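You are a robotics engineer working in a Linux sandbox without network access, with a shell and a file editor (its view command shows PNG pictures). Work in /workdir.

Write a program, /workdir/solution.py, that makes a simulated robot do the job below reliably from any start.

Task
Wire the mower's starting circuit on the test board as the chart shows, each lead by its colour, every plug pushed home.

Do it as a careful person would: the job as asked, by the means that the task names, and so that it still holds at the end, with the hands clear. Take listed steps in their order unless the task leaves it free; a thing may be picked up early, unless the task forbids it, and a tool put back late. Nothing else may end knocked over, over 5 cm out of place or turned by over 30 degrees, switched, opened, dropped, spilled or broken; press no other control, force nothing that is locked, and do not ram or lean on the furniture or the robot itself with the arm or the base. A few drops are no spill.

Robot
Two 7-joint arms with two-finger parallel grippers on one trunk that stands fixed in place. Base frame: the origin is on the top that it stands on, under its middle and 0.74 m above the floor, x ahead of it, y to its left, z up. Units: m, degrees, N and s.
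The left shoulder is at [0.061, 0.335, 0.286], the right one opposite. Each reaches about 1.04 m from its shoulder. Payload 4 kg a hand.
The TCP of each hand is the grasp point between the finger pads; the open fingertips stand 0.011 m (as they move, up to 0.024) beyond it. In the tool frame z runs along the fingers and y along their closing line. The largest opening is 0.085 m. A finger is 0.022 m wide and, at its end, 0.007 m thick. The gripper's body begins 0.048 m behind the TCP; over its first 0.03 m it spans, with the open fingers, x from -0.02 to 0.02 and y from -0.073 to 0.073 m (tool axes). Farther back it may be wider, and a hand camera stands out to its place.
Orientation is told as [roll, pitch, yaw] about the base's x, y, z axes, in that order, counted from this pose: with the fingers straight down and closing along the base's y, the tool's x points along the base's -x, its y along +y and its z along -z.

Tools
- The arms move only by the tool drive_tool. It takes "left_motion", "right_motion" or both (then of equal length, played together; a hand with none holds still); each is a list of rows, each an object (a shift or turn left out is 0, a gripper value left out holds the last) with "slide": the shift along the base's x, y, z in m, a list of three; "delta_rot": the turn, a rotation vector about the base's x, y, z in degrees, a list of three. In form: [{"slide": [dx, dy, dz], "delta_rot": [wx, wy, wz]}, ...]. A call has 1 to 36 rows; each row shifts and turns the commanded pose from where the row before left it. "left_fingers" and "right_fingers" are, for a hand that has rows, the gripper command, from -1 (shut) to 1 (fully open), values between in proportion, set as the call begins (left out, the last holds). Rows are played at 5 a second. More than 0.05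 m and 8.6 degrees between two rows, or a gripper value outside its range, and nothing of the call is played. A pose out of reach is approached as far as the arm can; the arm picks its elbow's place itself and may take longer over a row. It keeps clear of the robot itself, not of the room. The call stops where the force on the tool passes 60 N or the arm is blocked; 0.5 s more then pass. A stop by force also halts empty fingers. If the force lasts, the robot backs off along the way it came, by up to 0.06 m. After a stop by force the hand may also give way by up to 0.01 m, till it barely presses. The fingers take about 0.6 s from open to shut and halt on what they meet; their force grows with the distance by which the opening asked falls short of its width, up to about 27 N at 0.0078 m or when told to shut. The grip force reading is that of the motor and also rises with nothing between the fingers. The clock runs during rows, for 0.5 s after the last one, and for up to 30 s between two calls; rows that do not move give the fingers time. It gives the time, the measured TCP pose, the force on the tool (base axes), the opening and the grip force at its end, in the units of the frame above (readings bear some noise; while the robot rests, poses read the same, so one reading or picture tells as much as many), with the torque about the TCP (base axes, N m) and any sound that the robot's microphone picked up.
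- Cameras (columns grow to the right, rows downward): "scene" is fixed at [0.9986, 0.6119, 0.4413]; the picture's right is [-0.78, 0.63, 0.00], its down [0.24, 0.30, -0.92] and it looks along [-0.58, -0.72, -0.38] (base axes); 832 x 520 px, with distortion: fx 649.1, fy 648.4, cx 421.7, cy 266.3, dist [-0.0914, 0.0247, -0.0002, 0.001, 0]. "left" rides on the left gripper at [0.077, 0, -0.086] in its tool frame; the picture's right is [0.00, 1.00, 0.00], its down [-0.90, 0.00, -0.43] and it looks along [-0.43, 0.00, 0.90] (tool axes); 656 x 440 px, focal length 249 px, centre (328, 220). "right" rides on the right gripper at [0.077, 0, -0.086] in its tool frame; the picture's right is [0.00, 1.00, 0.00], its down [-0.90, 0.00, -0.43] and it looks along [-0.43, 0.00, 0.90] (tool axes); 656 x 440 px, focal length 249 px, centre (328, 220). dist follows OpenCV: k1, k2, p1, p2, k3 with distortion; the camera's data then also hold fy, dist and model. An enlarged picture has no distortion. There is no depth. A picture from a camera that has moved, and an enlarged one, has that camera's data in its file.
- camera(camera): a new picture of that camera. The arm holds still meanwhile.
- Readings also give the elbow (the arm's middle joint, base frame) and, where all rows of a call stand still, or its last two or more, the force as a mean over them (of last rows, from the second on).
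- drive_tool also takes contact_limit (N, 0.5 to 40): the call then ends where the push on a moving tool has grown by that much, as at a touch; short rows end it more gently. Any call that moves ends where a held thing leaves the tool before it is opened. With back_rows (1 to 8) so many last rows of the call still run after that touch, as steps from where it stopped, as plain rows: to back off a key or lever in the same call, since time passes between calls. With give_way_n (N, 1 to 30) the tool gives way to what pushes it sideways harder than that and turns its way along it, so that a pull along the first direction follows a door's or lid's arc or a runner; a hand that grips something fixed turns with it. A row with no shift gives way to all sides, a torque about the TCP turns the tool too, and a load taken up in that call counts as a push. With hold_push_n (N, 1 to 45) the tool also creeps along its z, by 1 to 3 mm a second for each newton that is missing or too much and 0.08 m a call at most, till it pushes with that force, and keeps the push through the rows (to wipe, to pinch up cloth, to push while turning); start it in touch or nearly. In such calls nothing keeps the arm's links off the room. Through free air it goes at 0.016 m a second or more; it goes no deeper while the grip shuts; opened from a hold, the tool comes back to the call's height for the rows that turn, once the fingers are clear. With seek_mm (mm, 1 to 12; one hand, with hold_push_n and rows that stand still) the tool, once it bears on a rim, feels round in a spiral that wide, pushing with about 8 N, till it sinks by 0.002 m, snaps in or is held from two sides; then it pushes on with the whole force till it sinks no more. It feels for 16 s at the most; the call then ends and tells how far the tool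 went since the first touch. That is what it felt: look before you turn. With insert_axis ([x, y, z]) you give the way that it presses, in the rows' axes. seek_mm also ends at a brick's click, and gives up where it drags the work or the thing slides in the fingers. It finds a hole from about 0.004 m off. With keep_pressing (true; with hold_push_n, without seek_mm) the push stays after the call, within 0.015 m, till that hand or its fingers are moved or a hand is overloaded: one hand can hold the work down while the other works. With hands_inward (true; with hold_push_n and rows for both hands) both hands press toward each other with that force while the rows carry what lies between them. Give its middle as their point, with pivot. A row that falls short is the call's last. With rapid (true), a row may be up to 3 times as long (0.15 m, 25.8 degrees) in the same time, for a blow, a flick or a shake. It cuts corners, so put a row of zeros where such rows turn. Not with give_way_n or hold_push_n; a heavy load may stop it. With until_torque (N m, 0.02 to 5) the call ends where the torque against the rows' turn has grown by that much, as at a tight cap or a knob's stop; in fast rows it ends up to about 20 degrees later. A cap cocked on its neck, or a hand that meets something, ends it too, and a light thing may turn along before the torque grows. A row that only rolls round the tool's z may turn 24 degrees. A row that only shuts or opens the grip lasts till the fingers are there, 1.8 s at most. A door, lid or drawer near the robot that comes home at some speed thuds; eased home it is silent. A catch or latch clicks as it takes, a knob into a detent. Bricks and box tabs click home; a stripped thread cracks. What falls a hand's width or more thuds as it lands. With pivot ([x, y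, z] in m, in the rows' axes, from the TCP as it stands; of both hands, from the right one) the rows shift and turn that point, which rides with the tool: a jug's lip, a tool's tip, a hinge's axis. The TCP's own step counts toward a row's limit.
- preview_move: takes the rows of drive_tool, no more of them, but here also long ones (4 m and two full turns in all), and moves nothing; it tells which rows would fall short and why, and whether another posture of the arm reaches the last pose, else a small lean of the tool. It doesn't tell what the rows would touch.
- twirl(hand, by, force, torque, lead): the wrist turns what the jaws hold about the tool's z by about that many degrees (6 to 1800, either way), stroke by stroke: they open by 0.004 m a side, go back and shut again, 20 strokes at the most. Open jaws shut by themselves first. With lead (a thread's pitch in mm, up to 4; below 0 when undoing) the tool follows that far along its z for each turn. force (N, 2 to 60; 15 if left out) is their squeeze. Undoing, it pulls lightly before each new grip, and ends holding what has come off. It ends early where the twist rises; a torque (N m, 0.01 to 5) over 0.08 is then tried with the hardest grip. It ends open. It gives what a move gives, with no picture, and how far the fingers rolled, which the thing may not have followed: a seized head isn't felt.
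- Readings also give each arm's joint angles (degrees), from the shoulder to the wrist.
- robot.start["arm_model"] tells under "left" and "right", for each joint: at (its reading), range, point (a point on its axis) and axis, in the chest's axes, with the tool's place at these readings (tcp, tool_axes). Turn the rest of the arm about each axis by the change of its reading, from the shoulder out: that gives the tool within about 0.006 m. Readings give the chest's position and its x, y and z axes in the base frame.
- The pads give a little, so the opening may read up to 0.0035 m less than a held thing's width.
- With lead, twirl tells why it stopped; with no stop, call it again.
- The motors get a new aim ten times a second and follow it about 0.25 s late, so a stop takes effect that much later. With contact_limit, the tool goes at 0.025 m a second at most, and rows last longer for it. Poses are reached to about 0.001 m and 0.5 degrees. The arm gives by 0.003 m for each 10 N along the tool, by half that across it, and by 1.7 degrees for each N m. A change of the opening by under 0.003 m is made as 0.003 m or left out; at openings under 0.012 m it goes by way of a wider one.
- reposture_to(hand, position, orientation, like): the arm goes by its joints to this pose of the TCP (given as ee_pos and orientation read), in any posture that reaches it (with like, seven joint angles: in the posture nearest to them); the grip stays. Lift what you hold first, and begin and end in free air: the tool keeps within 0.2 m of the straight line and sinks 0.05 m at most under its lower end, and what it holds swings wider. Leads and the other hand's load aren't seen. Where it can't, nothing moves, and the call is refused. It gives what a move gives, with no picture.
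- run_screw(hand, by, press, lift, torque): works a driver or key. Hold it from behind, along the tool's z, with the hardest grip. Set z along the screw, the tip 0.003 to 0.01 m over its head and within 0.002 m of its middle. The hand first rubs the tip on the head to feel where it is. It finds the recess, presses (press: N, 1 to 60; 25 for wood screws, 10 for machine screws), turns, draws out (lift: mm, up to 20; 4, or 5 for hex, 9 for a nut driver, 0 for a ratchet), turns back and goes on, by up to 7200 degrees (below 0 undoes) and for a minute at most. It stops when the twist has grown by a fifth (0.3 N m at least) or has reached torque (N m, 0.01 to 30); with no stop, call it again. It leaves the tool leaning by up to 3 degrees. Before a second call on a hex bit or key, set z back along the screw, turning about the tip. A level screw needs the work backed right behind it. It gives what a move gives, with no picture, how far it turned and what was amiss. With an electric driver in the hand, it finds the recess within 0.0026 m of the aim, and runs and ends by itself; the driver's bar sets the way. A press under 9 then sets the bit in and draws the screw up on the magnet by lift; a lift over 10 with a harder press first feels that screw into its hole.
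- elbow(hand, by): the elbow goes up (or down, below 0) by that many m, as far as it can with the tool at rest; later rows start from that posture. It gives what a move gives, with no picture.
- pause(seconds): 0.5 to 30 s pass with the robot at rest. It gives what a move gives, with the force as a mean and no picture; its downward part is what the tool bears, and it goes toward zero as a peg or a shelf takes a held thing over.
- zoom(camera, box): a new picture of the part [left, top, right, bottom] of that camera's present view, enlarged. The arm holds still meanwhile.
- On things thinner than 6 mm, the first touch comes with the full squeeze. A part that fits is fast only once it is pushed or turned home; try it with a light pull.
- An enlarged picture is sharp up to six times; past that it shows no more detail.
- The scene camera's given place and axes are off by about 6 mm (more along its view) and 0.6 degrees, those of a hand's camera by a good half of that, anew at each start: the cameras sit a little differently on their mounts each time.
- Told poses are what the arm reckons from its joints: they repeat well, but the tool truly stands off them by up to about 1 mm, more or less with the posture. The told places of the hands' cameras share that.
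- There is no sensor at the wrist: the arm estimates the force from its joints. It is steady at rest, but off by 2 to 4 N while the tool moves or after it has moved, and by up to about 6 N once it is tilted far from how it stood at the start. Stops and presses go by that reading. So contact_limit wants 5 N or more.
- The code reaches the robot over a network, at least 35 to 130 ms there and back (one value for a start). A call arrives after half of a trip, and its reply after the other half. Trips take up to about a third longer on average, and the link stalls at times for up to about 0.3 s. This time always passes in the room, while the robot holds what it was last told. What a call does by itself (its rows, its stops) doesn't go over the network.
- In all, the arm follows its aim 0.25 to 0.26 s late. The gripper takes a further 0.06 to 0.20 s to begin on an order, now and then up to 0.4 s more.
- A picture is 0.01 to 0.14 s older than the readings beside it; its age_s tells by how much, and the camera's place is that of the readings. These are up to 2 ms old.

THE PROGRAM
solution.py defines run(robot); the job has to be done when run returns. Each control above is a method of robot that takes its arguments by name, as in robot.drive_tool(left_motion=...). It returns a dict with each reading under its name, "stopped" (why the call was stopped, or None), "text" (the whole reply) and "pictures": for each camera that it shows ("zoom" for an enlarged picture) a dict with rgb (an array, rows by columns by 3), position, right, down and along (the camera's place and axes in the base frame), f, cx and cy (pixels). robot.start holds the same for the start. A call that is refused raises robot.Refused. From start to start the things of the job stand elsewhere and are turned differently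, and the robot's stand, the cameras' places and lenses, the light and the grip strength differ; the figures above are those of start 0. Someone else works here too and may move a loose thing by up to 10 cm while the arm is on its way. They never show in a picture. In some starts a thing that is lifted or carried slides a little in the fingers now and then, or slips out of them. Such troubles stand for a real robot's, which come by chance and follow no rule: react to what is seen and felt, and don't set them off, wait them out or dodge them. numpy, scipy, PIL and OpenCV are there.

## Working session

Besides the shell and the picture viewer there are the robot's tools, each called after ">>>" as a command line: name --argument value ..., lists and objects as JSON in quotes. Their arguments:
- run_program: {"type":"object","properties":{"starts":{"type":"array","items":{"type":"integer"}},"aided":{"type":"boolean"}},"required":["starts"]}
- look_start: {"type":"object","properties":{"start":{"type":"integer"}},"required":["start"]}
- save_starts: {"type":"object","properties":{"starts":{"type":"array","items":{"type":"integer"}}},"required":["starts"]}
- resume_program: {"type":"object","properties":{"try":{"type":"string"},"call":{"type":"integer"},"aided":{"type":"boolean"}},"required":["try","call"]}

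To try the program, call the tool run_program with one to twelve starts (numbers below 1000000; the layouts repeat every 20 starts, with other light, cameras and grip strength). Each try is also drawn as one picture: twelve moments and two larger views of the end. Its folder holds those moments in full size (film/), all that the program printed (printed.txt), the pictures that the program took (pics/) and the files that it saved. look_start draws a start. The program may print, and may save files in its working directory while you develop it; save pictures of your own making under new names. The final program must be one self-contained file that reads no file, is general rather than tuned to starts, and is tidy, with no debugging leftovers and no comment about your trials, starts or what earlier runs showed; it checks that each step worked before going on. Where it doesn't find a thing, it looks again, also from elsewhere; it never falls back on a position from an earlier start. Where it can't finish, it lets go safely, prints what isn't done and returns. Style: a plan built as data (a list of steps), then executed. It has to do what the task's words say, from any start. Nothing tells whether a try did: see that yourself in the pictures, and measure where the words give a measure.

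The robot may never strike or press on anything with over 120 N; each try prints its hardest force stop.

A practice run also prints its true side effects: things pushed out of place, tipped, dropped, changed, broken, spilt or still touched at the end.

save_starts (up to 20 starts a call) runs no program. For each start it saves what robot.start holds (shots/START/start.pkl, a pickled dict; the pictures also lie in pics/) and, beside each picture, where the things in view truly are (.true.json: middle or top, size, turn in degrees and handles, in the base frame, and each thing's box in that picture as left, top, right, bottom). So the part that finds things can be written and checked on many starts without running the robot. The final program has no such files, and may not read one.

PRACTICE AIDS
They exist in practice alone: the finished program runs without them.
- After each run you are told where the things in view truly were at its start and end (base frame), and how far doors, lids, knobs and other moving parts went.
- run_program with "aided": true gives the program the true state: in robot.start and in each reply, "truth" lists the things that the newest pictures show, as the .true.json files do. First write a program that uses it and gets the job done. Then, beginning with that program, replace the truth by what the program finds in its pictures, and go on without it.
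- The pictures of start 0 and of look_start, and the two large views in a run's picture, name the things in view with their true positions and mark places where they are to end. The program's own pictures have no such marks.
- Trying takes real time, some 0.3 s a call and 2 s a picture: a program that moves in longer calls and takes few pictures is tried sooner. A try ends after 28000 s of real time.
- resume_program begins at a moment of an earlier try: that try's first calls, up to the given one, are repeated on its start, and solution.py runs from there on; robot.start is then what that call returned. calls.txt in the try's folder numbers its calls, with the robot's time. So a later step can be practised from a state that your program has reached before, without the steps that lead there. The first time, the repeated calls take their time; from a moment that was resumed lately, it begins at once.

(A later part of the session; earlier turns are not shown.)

```bash
cd /workdir && cat src/f_job.py src/g_run.py src/z_dev.py
```

```text
# ---------------------------------------------------------------------------------------------
# The job
# ---------------------------------------------------------------------------------------------

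AREAS = [  # where plugs are sought, as corners in the board's frame: left, right, middle, far left, far right
    ((-0.2, 0.17), (0.25, 0.52)), ((-0.2, -0.52), (0.25, -0.17)), ((-0.2, -0.2), (0.25, 0.2)),
    ((-0.2, 0.5), (0.25, 0.74)), ((-0.2, -0.74), (0.25, -0.5))]
SURE = 0.62  # the least score of a plug in an enlarged picture
CORD_ROOM = 0.068  # how far a cord has to keep from the axis of an arm's column


def distinct(plugs, least):
    """Of the plugs with at least this score, the best one at each place, the surest first."""
    kept = []
    for plug in sorted(plugs, key=lambda plug: -plug.score):
        if plug.score > least and all(np.linalg.norm(plug.middle - better.middle) > 0.01 for better in kept):
            kept.append(plug)
    return kept


class Job:
    """The steps of the job and what they have found out."""

    def __init__(self, robot):
        self.rig = Rig(robot)
        self.room = self.rig.room
        self.stations = []  # what the hands' cameras saw of the labels
        self.wiring = {}  # colour: its two sockets
        self.table = None
        self.sightings = {colour: [] for colour in COLOURS}  # where each lead's loose plugs were last seen
        self.failures = dict.fromkeys(COLOURS, 0)
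        self.failed = []  # the moves that have gone wrong with a plug in the fingers
        self.shifts = Counter()  # how often each lead has been laid down in another place
        self.askew = 0  # how often in a row a plug has turned out to lie otherwise than was thought
        self.outcomes = dict.fromkeys(SOCKETS, "gone")  # how each socket's plug stands: "home", "proud", "unsure" or "gone"
        self.blocked = set()  # the sockets where something has kept a plug from going home
        self.inspected = False  # whether nothing has been handled since the plugs were last looked at

    def raise_hands(self):
        for hand in HANDS:
            self.rig.shift(hand, UP * max(0.0, 0.34 - self.rig.pose(hand)[0][2]), step=0.03, opening=OPEN)

    def find_board(self):
        """Guesses from the scene camera where the board is and makes sure of it from above."""
        rig = self.rig
        for attempt in range(2):
            scene = View(rig.call("camera", camera="scene")["pictures"]["scene"])
            for _, guess in guess_board(scene):
                place = placed(guess, grid([-0.13, 0.13], [-0.25, 0.25], [0.05]))
                try:
                    hand = rig.look_at(place, 0.42)
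                except Trouble:
                    continue
                board, score = match_board(rig.picture(hand, place, 0.08), guess)
                note("board", guess, board, score)
                if score > 0.5:
                    self.room.board = board
                    return
            for hand in HANDS:
                rig.park(hand)
        raise Trouble("the board wasn't found")

    def study_chart(self):
        """Finds the chart behind the board and reads which sockets each lead joins."""
        rig, room, seen, rotations = self.rig, self.room, {}, []
        near = np.r_[placed(room.board, [-0.2, 0, 0])[:2], room.board[2]]
        for attempt in range(7):
            places = grid([-0.3, 0, 0.3], [0, 0.15, 0.3])
            if seen:
                unread = [place for name, place in CHART_TERMINALS.items() if name not in seen]
                places = np.r_[places * [0.6, 1], np.resize(unread or places, (27, 2)) + np.tile(span(0.02, 0.02), 9)[:, None]]
            facing = spin(2, near[2]) @ spin(1, 45 * DEG) @ UP
            hand = rig.look_at(placed(near, on_chart(*places.T)), 0.5, toward=facing, unlike=rotations[-2:] if attempt > 1 else [])
            rotations.append(rig.pose(hand)[1])
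            chart, score = find_chart(rig.picture(hand), near, (0.12, 0.25), 20 * DEG, 0.005)
            note("chart", near, chart, score)
            if score < 0.35 and not seen:
                continue
            near = chart if score > 0.35 else near
            view = rig.picture(hand, placed(near, on_chart(*grid([-0.21, 0.21], [0, 0.3]).T)), 0.02)
            near = find_chart(view, near, (0.018, 0.03), 4 * DEG, 0.002)[0]
            seen.update(read_chart(view, near))
            room.chart = near if seen else None
            wiring = {colour: [name for name in seen if seen[name] == colour] for colour in COLOURS}
            note(room.chart, len(seen))
            if all(len(sockets) == 2 for sockets in wiring.values()):
                self.wiring = wiring
                return
        raise Trouble("the chart couldn't be read")

    def calibrate_camera(self, hand):
        """Measures the sockets' labels from several sides, which gives the board's pose and the camera's mount."""
        rig, room, rotations = self.rig, self.room, []
        halves = [[name for name in SOCKETS if SOCKETS[name][1] * side > 0] for side in (1, -1)]
        own = placed(room.board, [SOCKETS[name] for name in halves[HANDS.index(hand)]])
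        for side in np.radians([0, 90, 180, 270, 45, 225, 315]):
            rig.look_at(own, 0.23, [hand], unit(heading(side) + 1.7 * UP), rotations[-2:])
            rotations.append(rig.pose(hand)[1])
            pictures = []
            for names in halves:
                labels = placed(room.board, label_edges(names)[0])
                if rig.lens_shows(hand, labels).mean() > 0.6:
                    view = rig.picture(hand, labels, 0.02)
                    board, score = match_near(view, room.board, names)
                    note("labels", hand, score, board - room.board)
                    if score > 0.7:
                        pictures.append((view, measure_labels(view, board)))
            if pictures:
                self.stations.append((hand, pictures))
            count = sum(name == hand for name, _ in self.stations)
            if count >= 4:
                board, mounts, _ = calibrate(room.board, rig.mounts, self.stations)
                self.stations = [(name, [(view, measure_labels(view, board, 0.001)) for view, _ in pictures])
                                 for name, pictures in self.stations]
                room.board, rig.mounts, miss = calibrate(board, mounts, self.stations)
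                note("calibrated", room.board, rig.mounts, miss)
                if miss < 0.08 * count:
                    return
        raise Trouble(f"the {hand} camera couldn't be calibrated")

    # ---- finding a lead ----

    def search(self, low, high, colours, toward=UP):
        """Looks at the table between two corners in the board's frame and gives the plugs there, by colour."""
        rig, room, spotted = self.rig, self.room, {colour: [] for colour in colours}
        place = placed(room.board, grid(*np.linspace(low, high, 4).T, [0.0]))
        hand = rig.look_at(place[room.tall_things(place, "left") > 0], 0.38, toward=toward)
        view = rig.picture(hand)
        steep = np.linalg.norm((self.table.points - view.eye)[..., :2], axis=-1) < 1.3 * view.eye[2]
        self.table.update(view, room.in_sight(view, hand, self.table.points) & steep)
        counts = np.ceil(np.subtract(high, low) / 0.25)
        size = np.subtract(high, low) / counts
        for corner in low + size * grid(*map(np.arange, counts)):
            points = raster(room.board, corner - 0.04, corner + size + 0.04, 0.001)
            view = rig.picture(hand, points[::20, ::20].reshape(-1, 3), 0.015)
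            allowed = np.zeros(points.shape[:2], bool)
            inner = points[35:-35, 35:-35]
            allowed[35:-35, 35:-35] = room.in_sight(view, hand, inner) & (inner[..., 2] < 0.02)
            for colour in colours:
                spotted[colour] += spot_plugs(view, colour, points, allowed, 4)
        return {colour: distinct([self.confirm(hand, colour, plug) for plug in distinct(plugs, 0.52)[:4]], SURE)
                for colour, plugs in spotted.items()}

    def confirm(self, hand, colour, plug):
        """The plug that was spotted, as an enlarged picture shows it."""
        view = self.rig.picture(hand, plug.middle, 0.05)
        spotted = spot_near(view, colour, self.room.board, plug.middle, 0.008, 1)[0]
        fitted = fit_plug([view], colour, spotted, spin(2, bearing(spotted.axis)), (0.002, 0.001, 0.0005, 0.08, 0.04))
        dev_found(self, colour, plug, spotted, fitted)
        return fitted._replace(score=spotted.score if fitted.score > 0.2 else 0.0)

    def survey_table(self):
        """Maps the table on both sides of the board and notes where the leads lie."""
        self.table = Table(self.room.board)
        for low, high in AREAS[:2]:
            for colour, plugs in self.search(low, high, COLOURS).items():
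                self.sightings[colour] = distinct(self.sightings[colour] + plugs, SURE)[:2]

    def locate(self, colour):
        """The lead's loose plugs, as far as they are found: sought where they were last seen and then all round."""
        anchors, areas, plugs = [self.room.socket(name) for name in self.seated(colour)], list(AREAS), []
        attempt = self.failures[colour]
        centres = anchors + [plug.middle for plug in self.sightings[colour]]
        if centres:
            centre = relative(self.room.board, np.array(centres))[:, :2].mean(0)
            areas = [area for area in areas if box_distance(centre, *area) < (0.25 if anchors else 1)]
            areas.sort(key=lambda area: box_distance(centre, *area))
        if self.sightings[colour]:
            seen = relative(self.room.board, np.array(centres[len(anchors):]))[:, :2].mean(0)
            areas.insert(0, (seen - 0.12, seen + 0.12))
        for low, high in areas:
            toward = unit(UP + 0.5 * min(attempt, 1) * heading(self.room.board[2] + 2.2 * (attempt - 1)))
            try:
                plugs = distinct(plugs + self.search(low, high, [colour], toward)[colour], SURE)
            except Trouble:
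                continue
            ends = anchors or [plug.middle for plug in plugs[:1]]
            plugs = [plug for plug in plugs if np.linalg.norm(plug.middle - ends[0]) < self.length(colour)]
            plugs = plugs[:2 - len(anchors)]
            if len(plugs + anchors) == 2:
                break
        if not plugs:
            raise Stuck("no loose plug of it was found")
        self.sightings[colour] = plugs
        return plugs

    # ---- wiring ----

    def seated(self, colour):
        return [name for name in self.wiring[colour] if name in self.room.plugged]

    def length(self, colour):
        return np.linalg.norm(np.subtract(*[SOCKETS[name] for name in self.wiring[colour]])) + LEAD_SPARE

    def planner(self, colour, partner):
        return Planner(self.rig, self.table, colour, self.length(colour), partner, self.failed, min(0.6 * self.failures[colour], 2.5))

    def partner_of(self, colour, socket):
        """The state of the lead's plug in its other socket, if it is there."""
        return next((upright(self.room.socket(name)) for name in self.seated(colour) if name != socket), None)

    @contextmanager
    def grasp(self, move, colour):
        """A hand's work on a plug, which ends with the plug set down and the hand clear, come what may."""
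        if move.hand is None:
            raise Stuck("no way was found to handle its plug")
        note("move", move.hand, round(move.cost, 1), dev_state(move.states[GRIPPED]), dev_state(move.states[-1]))
        grasp, upset, self.inspected = Grasp(self.rig, move, colour, (7 + 6 * self.askew) * DEG), True, False
        try:
            yield grasp
            upset, self.askew = False, 0
        finally:
            self.failed += [move] * (upset and bool(grasp.trail))
            grasp.let_go(upset)

    @contextmanager
    def handling(self, socket):
        """While a hand works on the plug in this socket, that plug doesn't count as being in its way."""
        self.room.plugged.discard(socket)
        try:
            yield
        finally:
            self.record(socket, self.outcomes[socket])

    def record(self, socket, outcome):
        self.outcomes[socket] = outcome
        (self.room.plugged.discard if outcome == "gone" else self.room.plugged.add)(socket)

    def doubt(self, socket):
        self.outcomes[socket] = self.outcomes[socket].replace("home", "unsure")

    def is_done(self, colour):
        return all(self.outcomes[name] == "home" for name in self.wiring[colour])

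    def wire(self, colour):
        """Puts both plugs of this lead home in their sockets. Where a plug stays out of reach, it lays the lead out anew."""
        stuck, measured = 0, []
        for _ in range(14):
            dev_checkpoint(self)
            try:
                if self.rig.sounds["pop"]:
                    self.inspect()
                if self.is_done(colour):
                    return
                known, measured = measured, []
                doubted = [name for name in self.wiring[colour] if self.outcomes[name] in ("proud", "unsure")]
                if doubted:
                    self.mend(colour, doubted[0])
                elif stuck >= 3:
                    self.lay_out(colour, known)
                    stuck = 0
                else:
                    stuck = 0 if self.advance(colour, known or self.locate(colour)) else stuck + 1
            except Askew as trouble:
                note("TROUBLE", trouble)
                self.askew += 1
                measured = distinct([trouble.plug._replace(score=2)] + self.sightings[colour], 0)[:2 - len(self.seated(colour))]
            except Trouble as trouble:
                note("TROUBLE", trouble)
                self.failures[colour] += 1
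                stuck = stuck + 1.5 * isinstance(trouble, Stuck) if stuck < 3 else 1.5
                dev_failure(self)
        if not self.is_done(colour):
            raise Trouble("it took too many attempts")

    def free_sockets(self, colour):
        return [name for name in self.wiring[colour] if name not in self.room.plugged]

    def planner_for(self, colour, plugs, plug):
        """The planner for one of the lead's loose plugs."""
        mate = plugs[-1] if plug is plugs[0] else plugs[0]
        return self.planner(colour, self.partner_of(colour, None) if self.seated(colour) else state_of(mate))

    def options(self, colour, plugs):
        """What could be done next with the lead's loose plugs: the cost beside the move's own, the socket,
        or None where the plug is only laid in a better place, and how to plan the move."""
        free, options = self.free_sockets(colour), []
        for plug in plugs:
            planner, state = self.planner_for(colour, plugs, plug), state_of(plug)
            for socket in free:
                toll = 0.0 if planner.anchored else planner.aftermath(state, planner.partner, socket) + planner.chance(1)[0]
                options.append((toll, socket, partial(planner.to_socket, state, socket)))
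< truncated lines 283-406 >
...sum()), points[row][0].round(3)) for c, row in zip(colours, found) if row.any()}, (sights >= 3).mean())
        return [colour for colour, row in zip(colours, found) if row.any()]

    def dress(self, hand):
        """Where a cord leans on this arm's column, swings it away by turning its plugs in their sockets."""
        room, foot = self.room, self.rig.arms[hand].shoulder * [1, 1, 0]
        colours = [colour for colour in COLOURS if colour != "black" and self.is_done(colour) and self.length(colour) > sum(
            np.linalg.norm(room.socket(name)[:2] - foot[:2]) - CORD_ROOM + 0.035 for name in self.wiring[colour])]
        for attempt in range(3 * bool(colours and not self.inspected)):
            near = self.cords_near(foot, colours)
            if not near or self.rig.sounds["pop"]:
                return
            for colour in near:
                self.swing(colour, foot, attempt == 1)

    def swing(self, colour, foot, by_nearer):
        """Twists the lead by one of its plugs so that its cord swings away from this place."""
        room = self.room
        nearer, farther = sorted(self.wiring[colour], key=lambda name: np.linalg.norm(room.socket(name) - foot))
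        side = np.cross(room.socket(farther) - room.socket(nearer), foot - room.socket(nearer))[2]
        for socket in (nearer, farther) if by_nearer else (farther, nearer):
            with self.handling(socket):
                move = self.planner(colour, self.partner_of(colour, socket)).to_standing(socket, 0.003, -25 * DEG * np.sign(side))
                note("swing", socket, move.cost)
                if move.cost < 5:
                    with self.grasp(move, colour) as grasp:
                        grasp.reach()
                        return grasp.twist(6)

    def inspect(self):
        """Looks at the plugs in the board from up to three sides, and doubts those that no picture shows in place.
        After a pop that this doesn't account for, it doubts them all."""
        rig, room = self.rig, self.room
        if self.inspected and not rig.sounds["pop"]:
            return
        unseen, popped = {name: colour for colour in COLOURS for name in self.seated(colour)}, rig.sounds.pop("pop", 0)
        for side in np.radians([0, 40, -40]):
            homes = {name: Plug(0, room.socket(name) + UP * PLUG_FACE, -UP) for name in unseen}
            if homes:
                toward = unit(heading(room.board[2] + side) + 0.7 * UP)
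                hand = rig.look_at(np.array([home.middle for home in homes.values()]), 0.33, toward=toward)
            for name, home in homes.items():
                view = rig.picture(hand, plug_ends(home), 0.02)
                plug = fit_plug([view], unseen[name], home, np.eye(3)[:, [2, 0, 1]], (0.003, 0.0007, 0.0007, 0.02, 0.02))
                dev_inspect(self, view, name, unseen[name], home, plug)
                if plug.score > max(0.38, find_socket(view, room.socket(name))[1] + 0.15):
                    del unseen[name]
        for name in room.plugged if popped and not unseen else unseen:
            self.doubt(name)
        self.inspected = True

    def park(self):
        for hand in HANDS:
            self.rig.park(hand)

    def report(self):
        """Prints what isn't done."""
        undone = [colour for colour in COLOURS if not (self.wiring and self.is_done(colour))]
        for colour in undone:
            print(f"Not done: the {colour} lead isn't known to be home in both its sockets.")
        if not undone:
            print("All four leads are wired as the chart shows.")


# ---------------------------------------------------------------------------------------------
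# The plan
# ---------------------------------------------------------------------------------------------

Step = namedtuple("Step", "what action arguments vital", defaults=((), False))
PREPARATION = [
    Step("raise the hands", Job.raise_hands),
    Step("find the board", Job.find_board, vital=True),
    Step("read the chart", Job.study_chart, vital=True),
    *[Step(f"calibrate the {hand} camera", Job.calibrate_camera, (hand,), True) for hand in HANDS],
    Step("survey the table", Job.survey_table, vital=True),
]
ROUND = [  # a step that finds its work done does nothing
    *[Step(f"wire the {colour} lead", Job.wire, (colour,)) for colour in COLOURS],
    *[Step(f"keep the cords off the {hand} arm", Job.dress, (hand,)) for hand in HANDS],
    Step("inspect the plugs", Job.inspect),
]
PLAN = PREPARATION + 3 * ROUND
ENDING = [Step("park the hands", Job.park, vital=True), Step("report", Job.report)]


def perform(job, step):
    """Does the step, a vital one in up to three goes. Tells whether the plan can go on."""
    for _ in range(3 if step.vital else 1):
        try:
            step.action(job, *step.arguments)
            return True
        except Exception as error:
            print(f"Couldn't {step.what}: {error}")
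    return not step.vital


def run(robot):
    job = Job(robot)
    for step in PLAN:
        if not perform(job, step):
            break
    for step in ENDING:
        perform(job, step)


# ======== development hooks ========
import pickle, os, time as _time, traceback
np.set_printoptions(precision=4, suppress=True, linewidth=250, legacy="1.25")
DEV_LIMIT = 5
DEV = {"calls": 0, "log": [], "time": 0.0, "tag": "", "truth": {}, "found": []}


def _fmt(x):
    if isinstance(x, (float, np.floating)):
        return f"{x:.4g}"
    return str(x)


def note(*a):
    with open("notes.txt", "a") as f:
        f.write(f"[{DEV['calls']} t{DEV['time']:.0f}] " + " ".join(_fmt(x) for x in a) + "\n")


_call = Rig.call


def _logged(self, name, **arguments):
    DEV["calls"] += 1
    try:
        reply = _call(self, name, **arguments)
    except Trouble as e:
        note("REFUSED", name, str(e)[:300])
        raise
    DEV["time"] = reply.get("time", DEV["time"])
    hand = arguments.get("hand") or arguments.get("camera") or ("left" if "left_motion" in arguments else "right")
    if reply.get("pictures"):
        DEV["truth"] = reply.get("truth") or []
        import inspect
        tag = "/".join(f.function for f in inspect.stack()[1:4] if f.function not in ("picture", "<listcomp>"))
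        pic = list(reply["pictures"].values())[0]
        entry = dict(call=DEV["calls"], tag=tag, hand=hand, picture=pic, truth=reply.get("truth"), board=self.room.board,
                     mount=self.mounts.get(hand), pose=self.pose(hand) if hand != "scene" else None,
                     opening=self.opening(hand) if hand != "scene" else None, extra=DEV["tag"])
        if hand != "scene":
            p, R = self.pose(hand); lens = self.lenses[hand]
            pic = {**pic, "position": p + R @ lens["position"], **{n: R @ lens[n] for n in ("right", "down", "along")}}
        entry["picture"] = {**pic, "rgb": cv2.imencode(".png", np.asarray(pic["rgb"]))[1]}
        with open("log.pkl", "ab") as f:
            pickle.dump(entry, f)
    else:
        with open("moves.txt", "a") as f:
            like = np.round(np.array(arguments["like"]) - reply[hand + "_joint angles"]) if "like" in arguments else ""
            extra = {k: v for k, v in reply.items() if not k.startswith(("left_", "right_", "chest")) and k not in ("text", "pictures", "truth", "time", "stopped")}
            f.write(f"{DEV['calls']} t{DEV['time']} {name[:5]} {hand} {reply.get(hand+'_ee_pos')} {reply.get(hand+'_orientation')} F{reply.get(hand+'_ft_force')} op {reply.get(hand+'_opening')} {reply.get(hand+'_finger_force')} q{reply.get(hand+'_joint angles')} {like} {reply['stopped'] or ''} {extra or ''}\n")
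    return reply


Rig.call = _logged


def checkpoint(job, name):
    robot, job.rig.robot = job.rig.robot, None
    stations, job.stations = job.stations, []
    with open(f"state_{DEV['calls']}.pkl", "wb") as f:
        pickle.dump((name, _plain(job)), f)
    job.rig.robot, job.stations = robot, stations


def _plain(job):
    rig = dict(job.rig.__dict__)
    rig["told"] = {k: v for k, v in rig["told"].items() if k != "pictures"}
    rig["arms"] = {h: a.__dict__ for h, a in rig["arms"].items()}
    rig["room"] = rig["room"].__dict__
    d = {**{k: v for k, v in job.__dict__.items() if k not in ("rig", "room")}, "rig": rig}
    d["failed"] = [tuple(m) for m in job.failed]
    d["table"] = job.table and {**job.table.__dict__, "points": None}
    d["sightings"] = {c: [tuple(p) for p in v] for c, v in job.sightings.items()}
    return d


def revive(path, robot=None):
    name, d = pickle.load(open(path, "rb"))
    def make(cls, fields):
        o = cls.__new__(cls); o.__dict__.update(fields); return o
    rig = make(Rig, d["rig"])
    rig.arms = {h: make(Arm, a) for h, a in rig.arms.items()}
    rig.room, rig.robot = make(Room, rig.room), robot
    if not isinstance(rig.__dict__.get("sounds"), Counter): rig.sounds = Counter()
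    d.setdefault("shifts", Counter()); d.setdefault("askew", 0); d["failed"] = [Move(*m) for m in d.get("failed", [])]
    if "outcomes" not in d:
        d["outcomes"] = {n: "unsure" if n in d.get("doubted", ()) else "home" if n in rig.room.plugged else "gone" for n in SOCKETS}
    d.setdefault("inspected", False); d.setdefault("blocked", set())
    if d.get("table"):
        table = Table(d["table"]["board"]); table.__dict__.update({k: v for k, v in d["table"].items() if v is not None}); d["table"] = table
    d["sightings"] = {c: [Plug(*p) for p in v] for c, v in (d.get("sightings") or {}).items()} if isinstance(d.get("sightings"), dict) else {}
    return name, make(Job, {**d, "rig": rig, "room": rig.room})


def run(robot):
    first = 0
    if robot.start["time"] < 1:
        job = Job(robot)
    else:
        path = open("/workdir/resume.txt").read().strip()
        first, job = revive(path, robot)
        DEV["base"] = sum(job.failures.values())
        DEV["calls"] = int(path.split("_")[-1][:-4])
        if os.path.exists("/workdir/exp.py"):
            try:
                exec(open("/workdir/exp.py").read(), {**globals(), "job": job, "rig": job.rig, "room": job.room})
            except Exception:
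                print(traceback.format_exc()[-1200:])
            return
    for i, (what, step, arguments, vital) in enumerate(PLAN + ENDING):
        if i < first:
            continue
        DEV["step"] = i
        checkpoint(job, i)
        t, c = _time.time(), DEV["calls"]
        if i < 13 or i >= len(PLAN): note("==", what)
        try:
            step(job, *arguments)
        except Trouble as e:
            print("TROUBLE in", what, e); note("TROUBLE", e)
        except DevAbort:
            print("aborted in", what)
            break
        except Exception:
            print(traceback.format_exc()[-900:]); note(traceback.format_exc())
            break
        if DEV["calls"] > c: note("took", round(_time.time() - t), "s real")
    print("plugged", len(job.room.plugged), "doubted", {k: v for k, v in job.outcomes.items() if v in ("proud", "unsure")}, "failures", list(job.failures.values()))


class DevAbort(BaseException):
    pass


def dev_failure(job):
    if sum(job.failures.values()) > DEV.get("base", 0) + DEV_LIMIT:
        raise DevAbort()


def dev_checkpoint(job):
    checkpoint(job, DEV["step"])


def true_plugs(truth, colour):
    out = []
    for t in truth or []:
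        if t["name"] == colour + " plug":
            tilt = t.get("tilt", 0) * DEG
            out.append((np.array(t["centre"]), heading(np.array((t["yaw"] - 90) * DEG)) * np.sin(tilt) + UP * np.cos(tilt), t))
    return out


def dev_compare(grasp, what, plug):
    T = true_plugs(DEV["truth"], grasp.colour)
    centre = plug.middle + 0.004 * plug.axis
    extra = ""
    if T:
        c, u, t = min(T, key=lambda t: np.linalg.norm(t[0] - centre))
        y = grasp.rig.pose(grasp.hand)[1][:, 1]
        frame = np.c_[plug.axis, y, np.cross(plug.axis, y)]
        extra = f"err(along,y,w) {np.round((centre - c) @ frame * 1000, 1)} tilt {np.degrees(np.arccos(abs(plug.axis[2]))):.1f} true tilt {t.get('tilt')} yaw {t['yaw']} z {c[2]}"
    note("  ", what, round(float(plug.score), 2), extra)


def dev_found(job, colour, plug, spotted, fitted):
    T = true_plugs(DEV["truth"], colour)
    err = min([np.linalg.norm(t[0] - fitted.middle - 0.004 * fitted.axis) for t in T], default=1)
    note("   found", colour, "TRUE" if err < 0.01 else "FALSE", round(float(plug.score), 2), round(float(spotted.score), 2), round(float(fitted.score), 2),
         np.round(relative(job.room.board, fitted.middle), 3).tolist(), round(float(bearing(fitted.axis)) / DEG), round(1000 * err, 1))


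def dev_height(job, name, colour):
    home = job.room.socket(name) + UP * 0.011
    T = [t[0] - home for t in true_plugs(DEV["truth"], colour)]
    return np.round(1000 * min(T, key=np.linalg.norm)) if T else None


def dev_seated(job, grasp, socket):
    if socket and DEV["truth"]:
        job.rig.picture(grasp.hand)
        note("SEATED", socket, dev_height(job, socket, grasp.colour))


def dev_inspect(job, view, name, colour, home, plug):
    note("inspect", name, round(float(plug.score), 2), np.round(1000 * (plug.middle - home.middle), 1), "socket", round(float(find_socket(view, job.room.socket(name))[1]), 2),
         "true", dev_height(job, name, colour))


def dev_state(s):
    return np.r_[np.round(s[:3], 3), np.round(s[3:7] / DEG), s[7]].tolist()


_gauge = Grasp.gauge


def _forced(self, hole):
    outcome = _gauge(self, hole)
    if os.path.exists("/workdir/force.txt") and not DEV.get("forced", {}).get(tuple(np.round(hole, 2))):
        DEV.setdefault("forced", {})[tuple(np.round(hole, 2))] = True
        return "proud"
    return outcome


Grasp.gauge = _forced


def dev_average(grasp, view, expected, plug):
    if False:
        views = [view] + [grasp.picture(expected, 0.01) for _ in range(2)]
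        mean = copy.copy(view); mean.rgb = np.mean([v.rgb for v in views], 0)
        dev_compare(grasp, f"mean(noise {np.std(views[1].rgb - views[2].rgb):.1f})", fit_held(mean, grasp.colour, expected, grasp.rig.pose(grasp.hand)[1][:, 1]))


def dev_scan(grasp, hole):
    if os.path.exists("/workdir/scan.txt"):
        widths = []
        for h in (1.2, .2, -.8, -1.8, -2.8):
            widths.append(round(1000 * grasp.pinch(hole, h / 1000), 1))
            if widths[-1] > 10.5: break
        R = grasp.rig.pose(grasp.hand)[1]
        note("SCAN", grasp.hand, round(float(np.degrees(np.arcsin(-R[2, 2])))), round(float(np.sign(R[2, 0]))), widths)


def dev_trace(views, path, shown):
    tiles = []
    for view in views:
        image = np.ascontiguousarray(view.rgb.clip(0, 255).astype(np.uint8)[..., ::-1])
        for pixel in view.project(path):
            cv2.circle(image, tuple(int(c) for c in pixel), 2, (0, 255, 0), -1)
        tiles.append(image)
    cv2.imwrite(f"trace_{DEV['calls']}.png", np.hstack(tiles))
    note("trace", np.round(10 * shown).astype(int).tolist(), "z", np.round(1000 * path[:, 2]).tolist())
```

```bash
cd /workdir && sed -n 278,412p src/f_job.py
```

```text
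        for plug in plugs:
            planner, state = self.planner_for(colour, plugs, plug), state_of(plug)
            for socket in free:
                toll = 0.0 if planner.anchored else planner.aftermath(state, planner.partner, socket) + planner.chance(1)[0]
                options.append((toll, socket, partial(planner.to_socket, state, socket)))
            options.append((3.5 + self.shifts[colour], None, partial(planner.to_spot, state, free)))
        return sorted(options, key=lambda option: option[0])

    def advance(self, colour, plugs):
        """Puts one more plug of the lead into its socket, or lays it where that can be done better. Tells which."""
        least, move, socket = np.inf, NO_MOVE, None
        for toll, name, plan in self.options(colour, plugs):
            if toll + 1 < least:  # hardly a move costs less
                option = plan()
                note("   option", name, round(toll, 1), round(option.cost, 1), option.hand)
                if toll + option.cost < least:
                    least, move, socket = toll + option.cost, option, name
        if move.hand is None:
            self.tow(colour, plugs)
            return False
        with self.grasp(move, colour) as grasp:
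            grasp.take()
            grasp.carry()
            if socket is None:
                self.lay_down(grasp)
            else:
                self.seat(grasp, socket)
        dev_seated(self, grasp, socket)
        return socket is not None

    def lay_down(self, grasp):
        end = grasp.move.states[-1]
        grasp.lower(end)
        self.shifts[grasp.colour] += 1
        self.sightings[grasp.colour] = [Plug(1, end[:3] - back * heading(end[3]), heading(end[3])) for back in (0, 0.1)]

    def tow(self, colour, plugs):
        """Where none of these plugs can be gripped: takes one by the cord behind it, and lays it where it can."""
        rig, room, plug, views = self.rig, self.room, plugs[self.failures[colour] % len(plugs)], []
        outward = bearing(plug.middle - placed(room.board, np.clip(relative(room.board, plug.middle), -0.08, 0.08)))
        stretch = plug.middle - 0.05 * plug.axis + grid([-0.04, 0.04], [-0.04, 0.04], [0.07])
        for side, slant in np.radians([(0, 10), (60, 45), (-60, 45)]):
            hand = rig.look_at(np.r_[stretch, plug_ends(plug)], 0.25, toward=spin(2, outward + side) @ spin(1, slant) @ UP)
            views.append(rig.picture(hand, np.r_[stretch, plug_ends(plug)], 0.04))
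        pieces = [piece for piece in trace_cord(views, colour, plug, room.board) if piece.middle[2] > 0.01]
        handles = [raised(state_of(piece), -0.004) for piece in pieces if not stands_up(state_of(piece))]
        note("handles", [dev_state(handle) for handle in handles])
        if not handles:
            raise Stuck("neither its plug nor its cord can be gripped")
        move = self.planner_for(colour, plugs, plug).to_spot(state_of(plug), self.free_sockets(colour), handles)
        with self.grasp(move, colour) as grasp:
            grasp.take_cord()
            grasp.carry()
            self.lay_down(grasp)

    def seat(self, grasp, socket):
        """Plugs the held plug in. Where it won't go home, it is pulled out and the socket is swept of cords;
        where the arm is too weak, it is left for another push."""
        for _ in range(2):
            hole = grasp.enter(socket, socket in self.blocked)
            pose, self.outcomes[socket] = grasp.pose_for(hole + UP * (PLUG_FACE + 0.004), -UP), "proud"
            outcome = grasp.push_home(hole, grasp.push_in(hole))
            dev_scan(grasp, hole)
            if outcome == "gone":
                raise Trouble(f"its plug isn't felt in {socket}")
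            if outcome == "home" or grasp.weak:
                self.blocked.discard(socket)
                return self.record(socket, outcome)
            self.blocked.add(socket)
            grasp.pull_out(hole, pose)
            self.record(socket, "gone")
        raise Trouble(f"its plug doesn't go home in {socket}")

    def mend(self, colour, socket):
        """Feels a plug that may not be home and pushes it again. If that doesn't do, it draws the plug out."""
        planner, hole = self.planner(colour, self.partner_of(colour, socket)), self.room.socket(socket)
        with self.handling(socket), self.grasp(planner.to_standing(socket), colour) as grasp:
            grasp.reach()
            self.outcomes[socket] = grasp.push_home(hole, self.outcomes[socket] == "unsure") if grasp.feels_plug(hole) else "gone"
        if self.outcomes[socket] == "proud":
            self.blocked.add(socket)
            self.draw_out(colour, socket)

    def draw_out(self, colour, socket):
        """Pulls the plug out of this socket and lays it on the table, with the whole lead if that is loose."""
        state, planner = upright(self.room.socket(socket)), self.planner(colour, self.partner_of(colour, socket))
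        with self.handling(socket):
            move = planner.to_spot(state, [socket]) if planner.anchored else planner.lay_out(state, self.wiring[colour])
            with self.grasp(move, colour) as grasp:
                self.doubt(socket)
                grasp.take()
                self.outcomes[socket] = "gone"
                grasp.carry()
                self.lay_down(grasp)

    def lay_out(self, colour, known):
        """Lifts the whole lead by a plug that can be reached and lays it out on bare table."""
        for socket in self.seated(colour):
            return self.draw_out(colour, socket)
        plugs, planner = known or self.locate(colour), self.planner(colour, None)
        move = best_move(planner.lay_out(state_of(plug), self.wiring[colour]) for plug in plugs)
        if move.hand is None:
            return self.tow(colour, plugs)
        with self.grasp(move, colour) as grasp:
            grasp.take()
            grasp.carry()
            self.lay_down(grasp)

    # ---- finishing ----

    def cords_near(self, foot, colours):
        """Looks from all round at an arm's column, and tells which of these cords come near its turning part."""
        rig, room = self.rig, self.room
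        front = bearing(min((room.socket(name) - foot for name in SOCKETS), key=np.linalg.norm))
        radius, angle, height = grid(np.arange(0.052, CORD_ROOM, 0.003), span(120 * DEG, 2 * DEG), np.arange(0.13, 0.27, 0.002)).T
        points = foot + radius[:, None] * heading(front + angle) + height[:, None] * UP
        least, sights = np.full((len(colours), len(points)), np.inf), 0
        for side in np.radians([75, 25, -25, -75]):
            facing = foot + CORD_ROOM * heading(front + side + span(1.2, 0.6))[:, None] + np.outer([0.11, 0.17, 0.23], UP)
            try:
                hand = rig.look_at(facing.reshape(-1, 3), 0.28, toward=unit(heading(front + side) + 0.8 * UP))
            except Trouble:
                continue
            view = rig.picture(hand, facing.reshape(-1, 3), 0.03)
            seen, gauges = room.in_sight(view, hand, points), [cord_gauge(view, colour, points.mean(0), 0.0015) for colour in colours]
            least = np.minimum(least, [np.where(seen, gauge(points), np.inf) for gauge in gauges])
            sights = sights + seen
        found = (least > 0.25) & (sights >= 3)
        note("near", {c: (radius[row].min().round(3), int(row.sum()), points[row][0].round(3)) for c, row in zip(colours, found) if row.any()}, (sights >= 3).mean())
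        return [colour for colour, row in zip(colours, found) if row.any()]

    def dress(self, hand):
        """Where a cord leans on this arm's column, swings it away by turning its plugs in their sockets."""
        room, foot = self.room, self.rig.arms[hand].shoulder * [1, 1, 0]
        colours = [colour for colour in COLOURS if colour != "black" and self.is_done(colour) and self.length(colour) > sum(
```

```bash
cd /workdir && cat src/e_plan.py
```

```text
# ---------------------------------------------------------------------------------------------
# Planning how to handle a plug. A state is eight numbers: the held plug's middle, its yaw, its
# pitch (pin down) and the grip: the hand's lean over the cord; its roll, which is 0 with the camera
# toward the pin and pi with the camera toward the cord; and how far it is set back from the pin.
# A way is a row of states.
# ---------------------------------------------------------------------------------------------

UPRIGHT_GRIPS = np.r_[grid([41, 48], [0], [0]), grid([15, 23, 30, 37], [180], [0]),  # these reach a socket
                      [(15, 180, 7), (23, 180, 4.5), (30, 180, 3.5)]] * [DEG, DEG, 0.001]
LYING_GRIPS = np.r_[UPRIGHT_GRIPS, DEG * grid([-25, 0, 25], [0], [0]), DEG * grid([-40, -20, 0], [180], [0])]
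PRESSING_GRIPS = DEG * np.r_[grid([20, 30, 45, 60], [180], [0]), grid([45, 60], [0], [0])]
PROUD = 0.007  # how high a plug stands in its socket before it is pushed home
HOVER = 0.012  # the pin's height over a socket while the camera lines it up
GRIPPED = 3  # a move's first states lead up to the plug; at this one it is gripped, at the next one lifted
Move = namedtuple("Move", "cost hand states joints")
NO_MOVE = Move(np.inf, None, None, None)


def plug_frames(states):
    return spin(2, states[..., 3]) @ spin(1, states[..., 4])


def tool_poses(states):
    """The tool's positions and rotations. The pads' lowest corners reach just past the plug's axis."""
    frame, lean = plug_frames(states), states[..., 5]
    rotation = frame @ spin(1, -lean) @ DOWNWARD @ spin(2, states[..., 6])
    ahead = np.sign(lean) * (0.009 - PAD_HALF * np.cos(lean)) - states[..., 7]
    height = PAD_HALF * np.abs(np.sin(lean)) + 0.001 - PLUG_RADIUS
    tip = states[..., :3] + ahead[..., None] * frame[..., 0] + height[..., None] * frame[..., 2]
    return tip - rotation @ FINGERTIP, rotation


def state_of(plug):
    return np.r_[plug.middle, bearing(plug.axis), -np.arcsin(plug.axis[2]), 0, 0, 0]


def upright(hole):
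    return np.r_[hole + UP * PLUG_FACE, 0, np.pi / 2, 0, 0, 0]


def stands_up(state):
    return state[4] > 60 * DEG


def moved(states, by):
    return states + np.concatenate([by, np.zeros(np.shape(by)[:-1] + (5,))], -1)


def raised(states, height):
    return moved(states, height * UP)


def tail(states):
    """Where the cord can begin to bend."""
    return states[..., :3] - 0.05 * plug_frames(states)[..., 0]


def carry(starts, ends, hanging):
    """Ways from each start to each end, turning either way where the turn is wide. They pass at several heights;
    with hanging, up over the lead's own middle, so high that it hangs free and then comes to lie behind the plug.
    Gives the ways and, for each, which start and end it joins."""
    rises = [0.0] if hanging else [0.01, 0.04, 0.1]
    pairs = grid(np.arange(len(starts)), np.arange(len(ends)), np.arange(len(rises)), [0, 1])
    first, last = starts[pairs[:, 0]], ends[pairs[:, 1]].copy()
    turn = wrap(last[:, 3] - first[:, 3])
    turn -= 2 * np.pi * np.sign(turn) * pairs[:, 3]
    last[:, 3] = first[:, 3] + turn
    t = np.linspace(0, 1, 10 if hanging else 8)
    ways = first[:, None] + t[:, None] * (last - first)[:, None]
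    if hanging:
        share = np.array([0, 0, 0, 0.1, 0.5, 0.9, 1, 1, 1, 1])
        behind = sum(np.array(backs)[:, None] * plug_frames(states[:, None])[..., :2, 0] for states, backs in (
            (first, [0, 0.06, 0.1, 0.1, 0.05, 0, 0, 0, 0, 0]), (last, [0, 0, 0, 0, 0.07, 0.14, 0.14, 0.1, 0.04, 0])))
        ways[:, 1:-1, 2] = [0.2, 0.32, 0.44, 0.48, 0.44, 0.32, 0.22, 0.12]
    else:
        share, behind = np.clip(1.3 * t - 0.15, 0, 1), 0
        level = np.maximum(first[:, 2], last[:, 2]) + np.take(rises, pairs[:, 2])
        ways[:, 1:-1, 2] = level[:, None]
        ways[:, 1, 2] = np.minimum(level, first[:, 2] + 0.09)
        ways[:, -2, 2] = np.where(last[:, 2] > first[:, 2], (level + last[:, 2]) / 2, level)
    ways[..., :2] = first[:, None, :2] + share[:, None] * (last - first)[:, None, :2] - behind
    kept = (pairs[:, 3] == 0) | ((np.abs(turn) > np.pi) & (np.abs(turn) < 240 * DEG))
    return ways[kept], pairs[kept, 0], pairs[kept, 1]


def best_move(moves):
    return min([NO_MOVE, *moves], key=lambda move: move.cost)


class Planner:
    """Plans the moves of one plug of a lead, given the state of its other plug, if that is known.
    So that a move that failed isn't simply made again, those moves are shunned, and chance has a say by whim."""

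    def __init__(self, rig, table, colour, length, partner, failed, whim):
        self.rig, self.room, self.table, self.colour = rig, rig.room, table, colour
        self.length, self.partner, self.failed, self.whim = length, partner, failed, whim
        self.anchored = partner is not None and stands_up(partner)

    def chance(self, count):
        return self.rig.random.uniform(0, self.whim, count)

    def shortfall(self, states):
        """By how much the cord is too short to reach to these states without pulling."""
        if self.partner is None:
            return np.full(states.shape[:-1], -1.0)
        return np.linalg.norm(tail(states) - tail(self.partner), axis=-1) + 0.11 - self.length

    def aftermath(self, firsts, seconds, socket):
        """The cost of where a loose lead's second plug is dragged to as its first one goes into the socket.
        The nearer of the two is drawn round toward the socket; the farther one slides back after its cord."""
        hole, board = self.room.socket(socket), self.room.board
        away = (seconds[..., :3] - hole) * [1, 1, 0]
        distance = np.linalg.norm(away, axis=-1, keepdims=True)
        nearer = distance < np.linalg.norm(firsts[..., :2] - hole[:2], axis=-1, keepdims=True)
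        slide = np.where(nearer, 0.09, np.clip(1.3 * (distance - 0.47 * self.length), 0.02, 0.15))
        slide = np.maximum(slide, distance + 0.1 - self.length) * unit(2 * unit(away) + ~nearer * heading(seconds[..., 3]))
        rest = relative(board, seconds[..., :3] - slide)
        gap, behind = box_distance(rest, *BOARD_BOXES[0][:2]), np.clip(-1 - rest[..., 0] / 0.06, 0, 1)
        over_a_part = hidden_by_board(board, hole + 0.005 * UP, hole + 0.005 * UP + away)
        return 12 * crowding(np.maximum(gap, 0), 0.07) + 8 * behind + 8 * over_a_part

    def rate(self, hand, ways, cost=0.0, start=None):
        """The ways' costs with the hand's, the arm's and the cord's share, and the joint angles along them."""
        shortfall = self.shortfall(ways).max(1)
        cost = cost + (2 * crowding(0.02 - shortfall, 0.05) if self.anchored else 8 * np.maximum(shortfall, 0))
        position, rotation = tool_poses(ways)
        feasible = np.isfinite(cost)
        nearness = self.room.hand_cost(hand, position[feasible], rotation[feasible], hand_balls(OPEN))
        cost[feasible] += nearness.max(1) + nearness.mean(1)
        return self.rig.rate(hand, position, rotation, cost, start, 0.03)

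    def pick(self, hand, ways, costs):
        """The best of these ways, which have these costs so far, as a move."""
        for move in self.failed:
            change = ways[:, -1] - move.states[-1]
            alike = (np.linalg.norm(change[:, :3], axis=1) < 0.03) & (np.abs(wrap(change[:, 3])) < 20 * DEG)
            costs = costs + alike * (move.hand == hand) * (1 + (np.abs(change[:, 5:7]).sum(1) < DEG))
        costs, joints = self.rate(hand, ways, costs, self.rig.joints(hand))
        return Move(costs.min(), hand, ways[costs.argmin()], joints[costs.argmin()])

    def approach(self, states):
        """Ways up to a plug: to one that stands, along the fingers; to one that lies, by two places that give
        the camera a clear sight of it, then over it and down."""
        if stands_up(states[0]):
            back = np.array([0.06, 0.055, 0.03, 0])[:, None] * tool_poses(states)[1][:, None, :, 2]
            return moved(states[:, None], np.outer([0.06, 0.01, 0, 0], UP) - back)
        aside = heading(states[:, 3] + np.pi / 2)
        aside *= 0.035 * np.sign((aside[:, :2] * (states[:, :2] - self.room.board[:2])).sum(1))[:, None]
        over = moved(states, 0.065 * UP - 0.0175 * (1 + np.cos(states[:, 6:7])) * heading(states[:, 3]))
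        return np.stack([moved(over, aside), over, raised(states, 0.04), states], 1)

    def carry_cost(self, ways):
        """The cost of twisting the cord, of passing close over the board and of dragging a loose plug up to it."""
        inner, last = ways[:, 1:-1], ways[:, -1]
        ends = inner[..., None, :3] + np.outer([0, PLUG_TIP], [1, 0, 0]) @ transposed(plug_frames(inner))
        clearance = (self.room.low_things(ends) - [PLUG_RADIUS, 0.002]).min((1, 2))
        lifted = (ways[..., 2].max(1) - last[:, 2]) * (stands_up(last.T) & (not self.anchored))
        return 0.15 * (last[:, 3] - ways[:, 0, 3]) ** 2 + 2 * crowding(clearance - 0.005, 0.03 if self.anchored else 0.02) + 20 * lifted

    def grips(self, hand, state, grips, count, seating=False):
        """The best few states of the hand at the plug in this state, their own costs and their whole costs.
        With seating, the hand brings the plug there; else it comes to take it."""
        turns = np.arange(24) * 15 * DEG if stands_up(state) else span(14 * DEG, 7 * DEG)
        turn = np.tile(turns, len(grips))
        states = np.c_[state[:5] + np.outer(turn, np.eye(5)[3]), np.repeat(grips, len(turns), 0)]
        costs = self.chance(len(states)) + 0.6 * (states[:, 7] > 0)
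        if not stands_up(state):
            costs += 8 * turn ** 2 + 0.3 * np.abs(states[:, 5])
        elif self.partner is not None:  # the cord should leave away from the hand
            costs += 0.8 * np.maximum(np.cos(turn - bearing(self.partner[:3] - state[:3])) + 0.2, 0) ** 2
        ways = np.stack([raised(states, 0.05), states], 1) if seating else self.approach(states)
        totals = self.rate(hand, ways, costs)[0]
        best = cheapest(totals, count)
        return states[best], costs[best], totals[best]

    def seats(self, hand, socket, grip, count):
        return self.grips(hand, raised(upright(self.room.socket(socket)), PROUD), [grip], count, seating=True)

    def best_way(self, hand, starts, ends, drop, cost=0.0, hanging=False):
        """The best move that takes the plug at one of the starts and brings it down by drop to one of the ends."""
        (starts, start_costs), (ends, end_costs) = starts[:2], ends[:2]
        if not len(starts) or not len(ends):
            return NO_MOVE
        ways, first, last = carry(raised(starts, 0.04), raised(ends, drop), hanging)
        costs = cost + start_costs[first] + end_costs[last] + self.carry_cost(ways)
        ways = np.concatenate([self.approach(starts[first]), ways, raised(ways[:, -1:], -drop)], 1)
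        return self.pick(hand, ways, costs)

    def to_socket(self, state, socket):
        """The best move of the plug from this state straight into the socket."""
        moves, drop = [], PLUG_TIP - PLUG_FACE - PROUD + HOVER + 0.015 * self.anchored
        for hand in HANDS:
            for grip in UPRIGHT_GRIPS:
                starts = self.grips(hand, state, [grip], 2)
                if len(starts[0]):
                    cost = 3 * (grip[0] - 30 * DEG) ** 2  # a level hand pushes poorly
                    moves.append(self.best_way(hand, starts, self.seats(hand, socket, grip, 10), drop, cost))
        return best_move(moves)

    def to_standing(self, socket, height=2 * PROUD, turn=0.0):
        """The best move of an empty hand up to the plug in this socket, that high on it, and round it by turn."""
        moves = []
        for hand in HANDS:
            states, costs, _ = self.grips(hand, raised(upright(self.room.socket(socket)), height), PRESSING_GRIPS, 30)
            if len(states):
                ways = np.concatenate([self.approach(states), states[:, None] + turn * np.eye(8)[3]], 1)
                reach = np.linalg.norm(states[0, :3] - self.rig.arms[hand].shoulder)
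                costs += 2 * (states[:, 5] - 55 * DEG) ** 2 + 10 * max(reach - 0.7, 0)  # a stretched arm pushes weakly
                moves.append(self.pick(hand, ways, costs))
        return best_move(moves)

    def onward(self, spots, socket):
        """For each spot, the cost of going on from there into the socket, also if the plug turns a little."""
        costs = np.full(len(spots), np.inf)
        for hand in HANDS:
            for grip in UPRIGHT_GRIPS:
                seat = self.seats(hand, socket, grip, 1)[2]
                if len(seat):
                    gripped = np.c_[spots[:, :5], np.tile(grip, (len(spots), 1))][:, None]
                    gripped = gripped + np.outer([-12 * DEG, 0, 12 * DEG], np.eye(8)[3])
                    costs = np.minimum(costs, self.rate(hand, gripped)[0] + seat)
        return costs

    def bare_spots(self, yaws):
        """States of the plug on bare table, with these yaws."""
        places = placed(self.room.board, grid(span(0.2, 0.02), span(0.6, 0.02), [PLUG_RADIUS]))
        places = places[self.table.free_round(places, self.colour) > 0.02]
        return np.c_[np.repeat(places, len(yaws), 0), np.tile(grid(yaws, [0], [0], [0], [0]), (len(places), 1))]

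    def room_along(self, spots, distances):
        """How far the table is bare round the plug's line, at these distances ahead of it."""
        points = spots[:, None, :3] + np.array(distances)[:, None] * heading(spots[:, 3:4])
        return self.table.free_round(points, self.colour).min(1)

    def cramping(self, spots):
        return 2 * crowding(self.room_along(spots, [-0.04, -0.015, 0.015]) - 0.012, 0.035)

    def spots_at_ease(self, state, socket):
        """Spots for the free plug of an anchored lead, with its cord at ease, and their costs up to the socket."""
        spots = self.bare_spots(np.arange(24) * 15 * DEG)
        slant = np.abs(wrap(spots[:, 3] - bearing(spots[:, :3] - self.partner[:3])))
        turn = slant if stands_up(state) else np.abs(wrap(spots[:, 3] - state[3]))  # a cord undoes a wide turn
        costs = 2 * np.minimum(slant, turn) ** 2 + 0.25 * turn ** 4 + 2 * np.linalg.norm(spots[:, :3] - state[:3], axis=1)
        shortfall = self.shortfall(spots)
        costs += 10 * np.abs(shortfall + 0.02) + crowding(0.005 - shortfall, 0.01) + self.cramping(spots)
        best = cheapest(costs, 1000)
        return spots[best], costs[best] + self.onward(spots[best], socket)

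    def spots_nearby(self, state, sockets):
        """Spots to which a loose lead can be shifted by this plug, its other one going most of the way with it,
        and their costs up to the first socket."""
        spots = self.bare_spots(state[3] + span(15 * DEG, 15 * DEG))
        mates = self.partner + (spots - state) * [0.75, 0.75, 0, 1, 0, 0, 0, 0]
        shifts, turns = (spots - state)[:, :3], (spots - state)[:, 3]
        pushes = np.maximum(shifts @ np.c_[-heading(state[3]), unit((self.partner - state)[:3])], 0)  # a cord wants pulling
        costs = 12 * np.linalg.norm(shifts, axis=1) + 25 * pushes.sum(1) + 4 * turns ** 2
        costs += sum(self.cramping(states) + 5 * crowding(self.table.inland(states[:, :3]) - 0.02, 0.06) for states in (spots, mates))
        totals = np.full(len(spots), np.inf)
        for firsts, seconds in (spots, mates), (mates, spots):
            for socket in sockets:
                so_far = costs + self.aftermath(firsts, seconds, socket)
                best = cheapest(np.where(so_far + 1 < totals.min(), so_far, np.inf), 150)
                totals[best] = np.minimum(totals[best], so_far[best] + self.onward(firsts[best], socket))
        return spots, totals

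    def to_spot(self, state, sockets, handles=()):
        """The best move of the plug to a spot from where its lead goes well into these free sockets.
        Handles are states of pieces of its cord; if there are any, it is towed by one of them."""
        spots, costs = self.spots_at_ease(state, sockets[0]) if self.anchored else self.spots_nearby(state, sockets)
        if not handles:
            return self.lay(state, spots, costs)
        moves, turns = [], plug_frames(spots) @ plug_frames(state).T
        for handle in handles:
            ends = spots + np.c_[turns @ (handle - state)[:3], np.tile((handle - state)[3:], (len(spots), 1))]
            moves.append(self.lay(handle, ends, costs + wrap(spots[:, 3] - state[3]) ** 2 + 20 * np.linalg.norm((handle - state)[:3])))
        return best_move(moves)

    def lay_out(self, state, sockets):
        """The best move that lifts the whole lead by this plug and lays it out on bare table."""
        spots = self.bare_spots(np.arange(24) * 15 * DEG)
        far_ends = moved(spots, -0.72 * self.length * heading(spots[:, 3])) + np.pi * np.eye(8)[3]
        costs = 6 * crowding(self.room_along(spots, np.linspace(-0.24, 0.03, 10)) - 0.01, 0.07)
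        costs += 60 * np.maximum(-0.02 - relative(self.room.board, far_ends[:, :3])[:, 0], 0)
        best = cheapest(costs, 1500)
        spots, far_ends, costs = spots[best], far_ends[best], costs[best]
        onward = [np.minimum(self.onward(spots, socket), 8) + self.aftermath(spots, far_ends, socket) for socket in sockets]
        return self.lay(state, spots, costs + 0.5 * np.min(onward, 0), hanging=True)

    def lay(self, state, spots, costs, hanging=False):
        """The best move of the plug from this state to one of the spots, which have these costs."""
        best, left, moves = [], costs + self.chance(len(costs)), []
        while len(best) < 40 and np.isfinite(left).any():  # the cheapest spots that differ from one another
            best.append(left.argmin())
            change = spots - spots[best[-1]]
            left[(np.linalg.norm(change[:, :2], axis=1) < 0.03) & (np.abs(wrap(change[:, 3])) < 25 * DEG)] = np.inf
        for hand in HANDS if best else ():
            starts = self.grips(hand, state, UPRIGHT_GRIPS if stands_up(state) else LYING_GRIPS, 8)
            for start, cost in zip(*starts[:2]):
                ends = np.c_[spots[best, :5], np.tile(start[5:], (len(best), 1))]
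                few = cheapest(self.rate(hand, ends[:, None], costs[best])[0], 8)
                moves.append(self.best_way(hand, (start[None], cost[None]), (ends[few], costs[best][few]), 0.04, 0, hanging))
        return best_move(moves)
```

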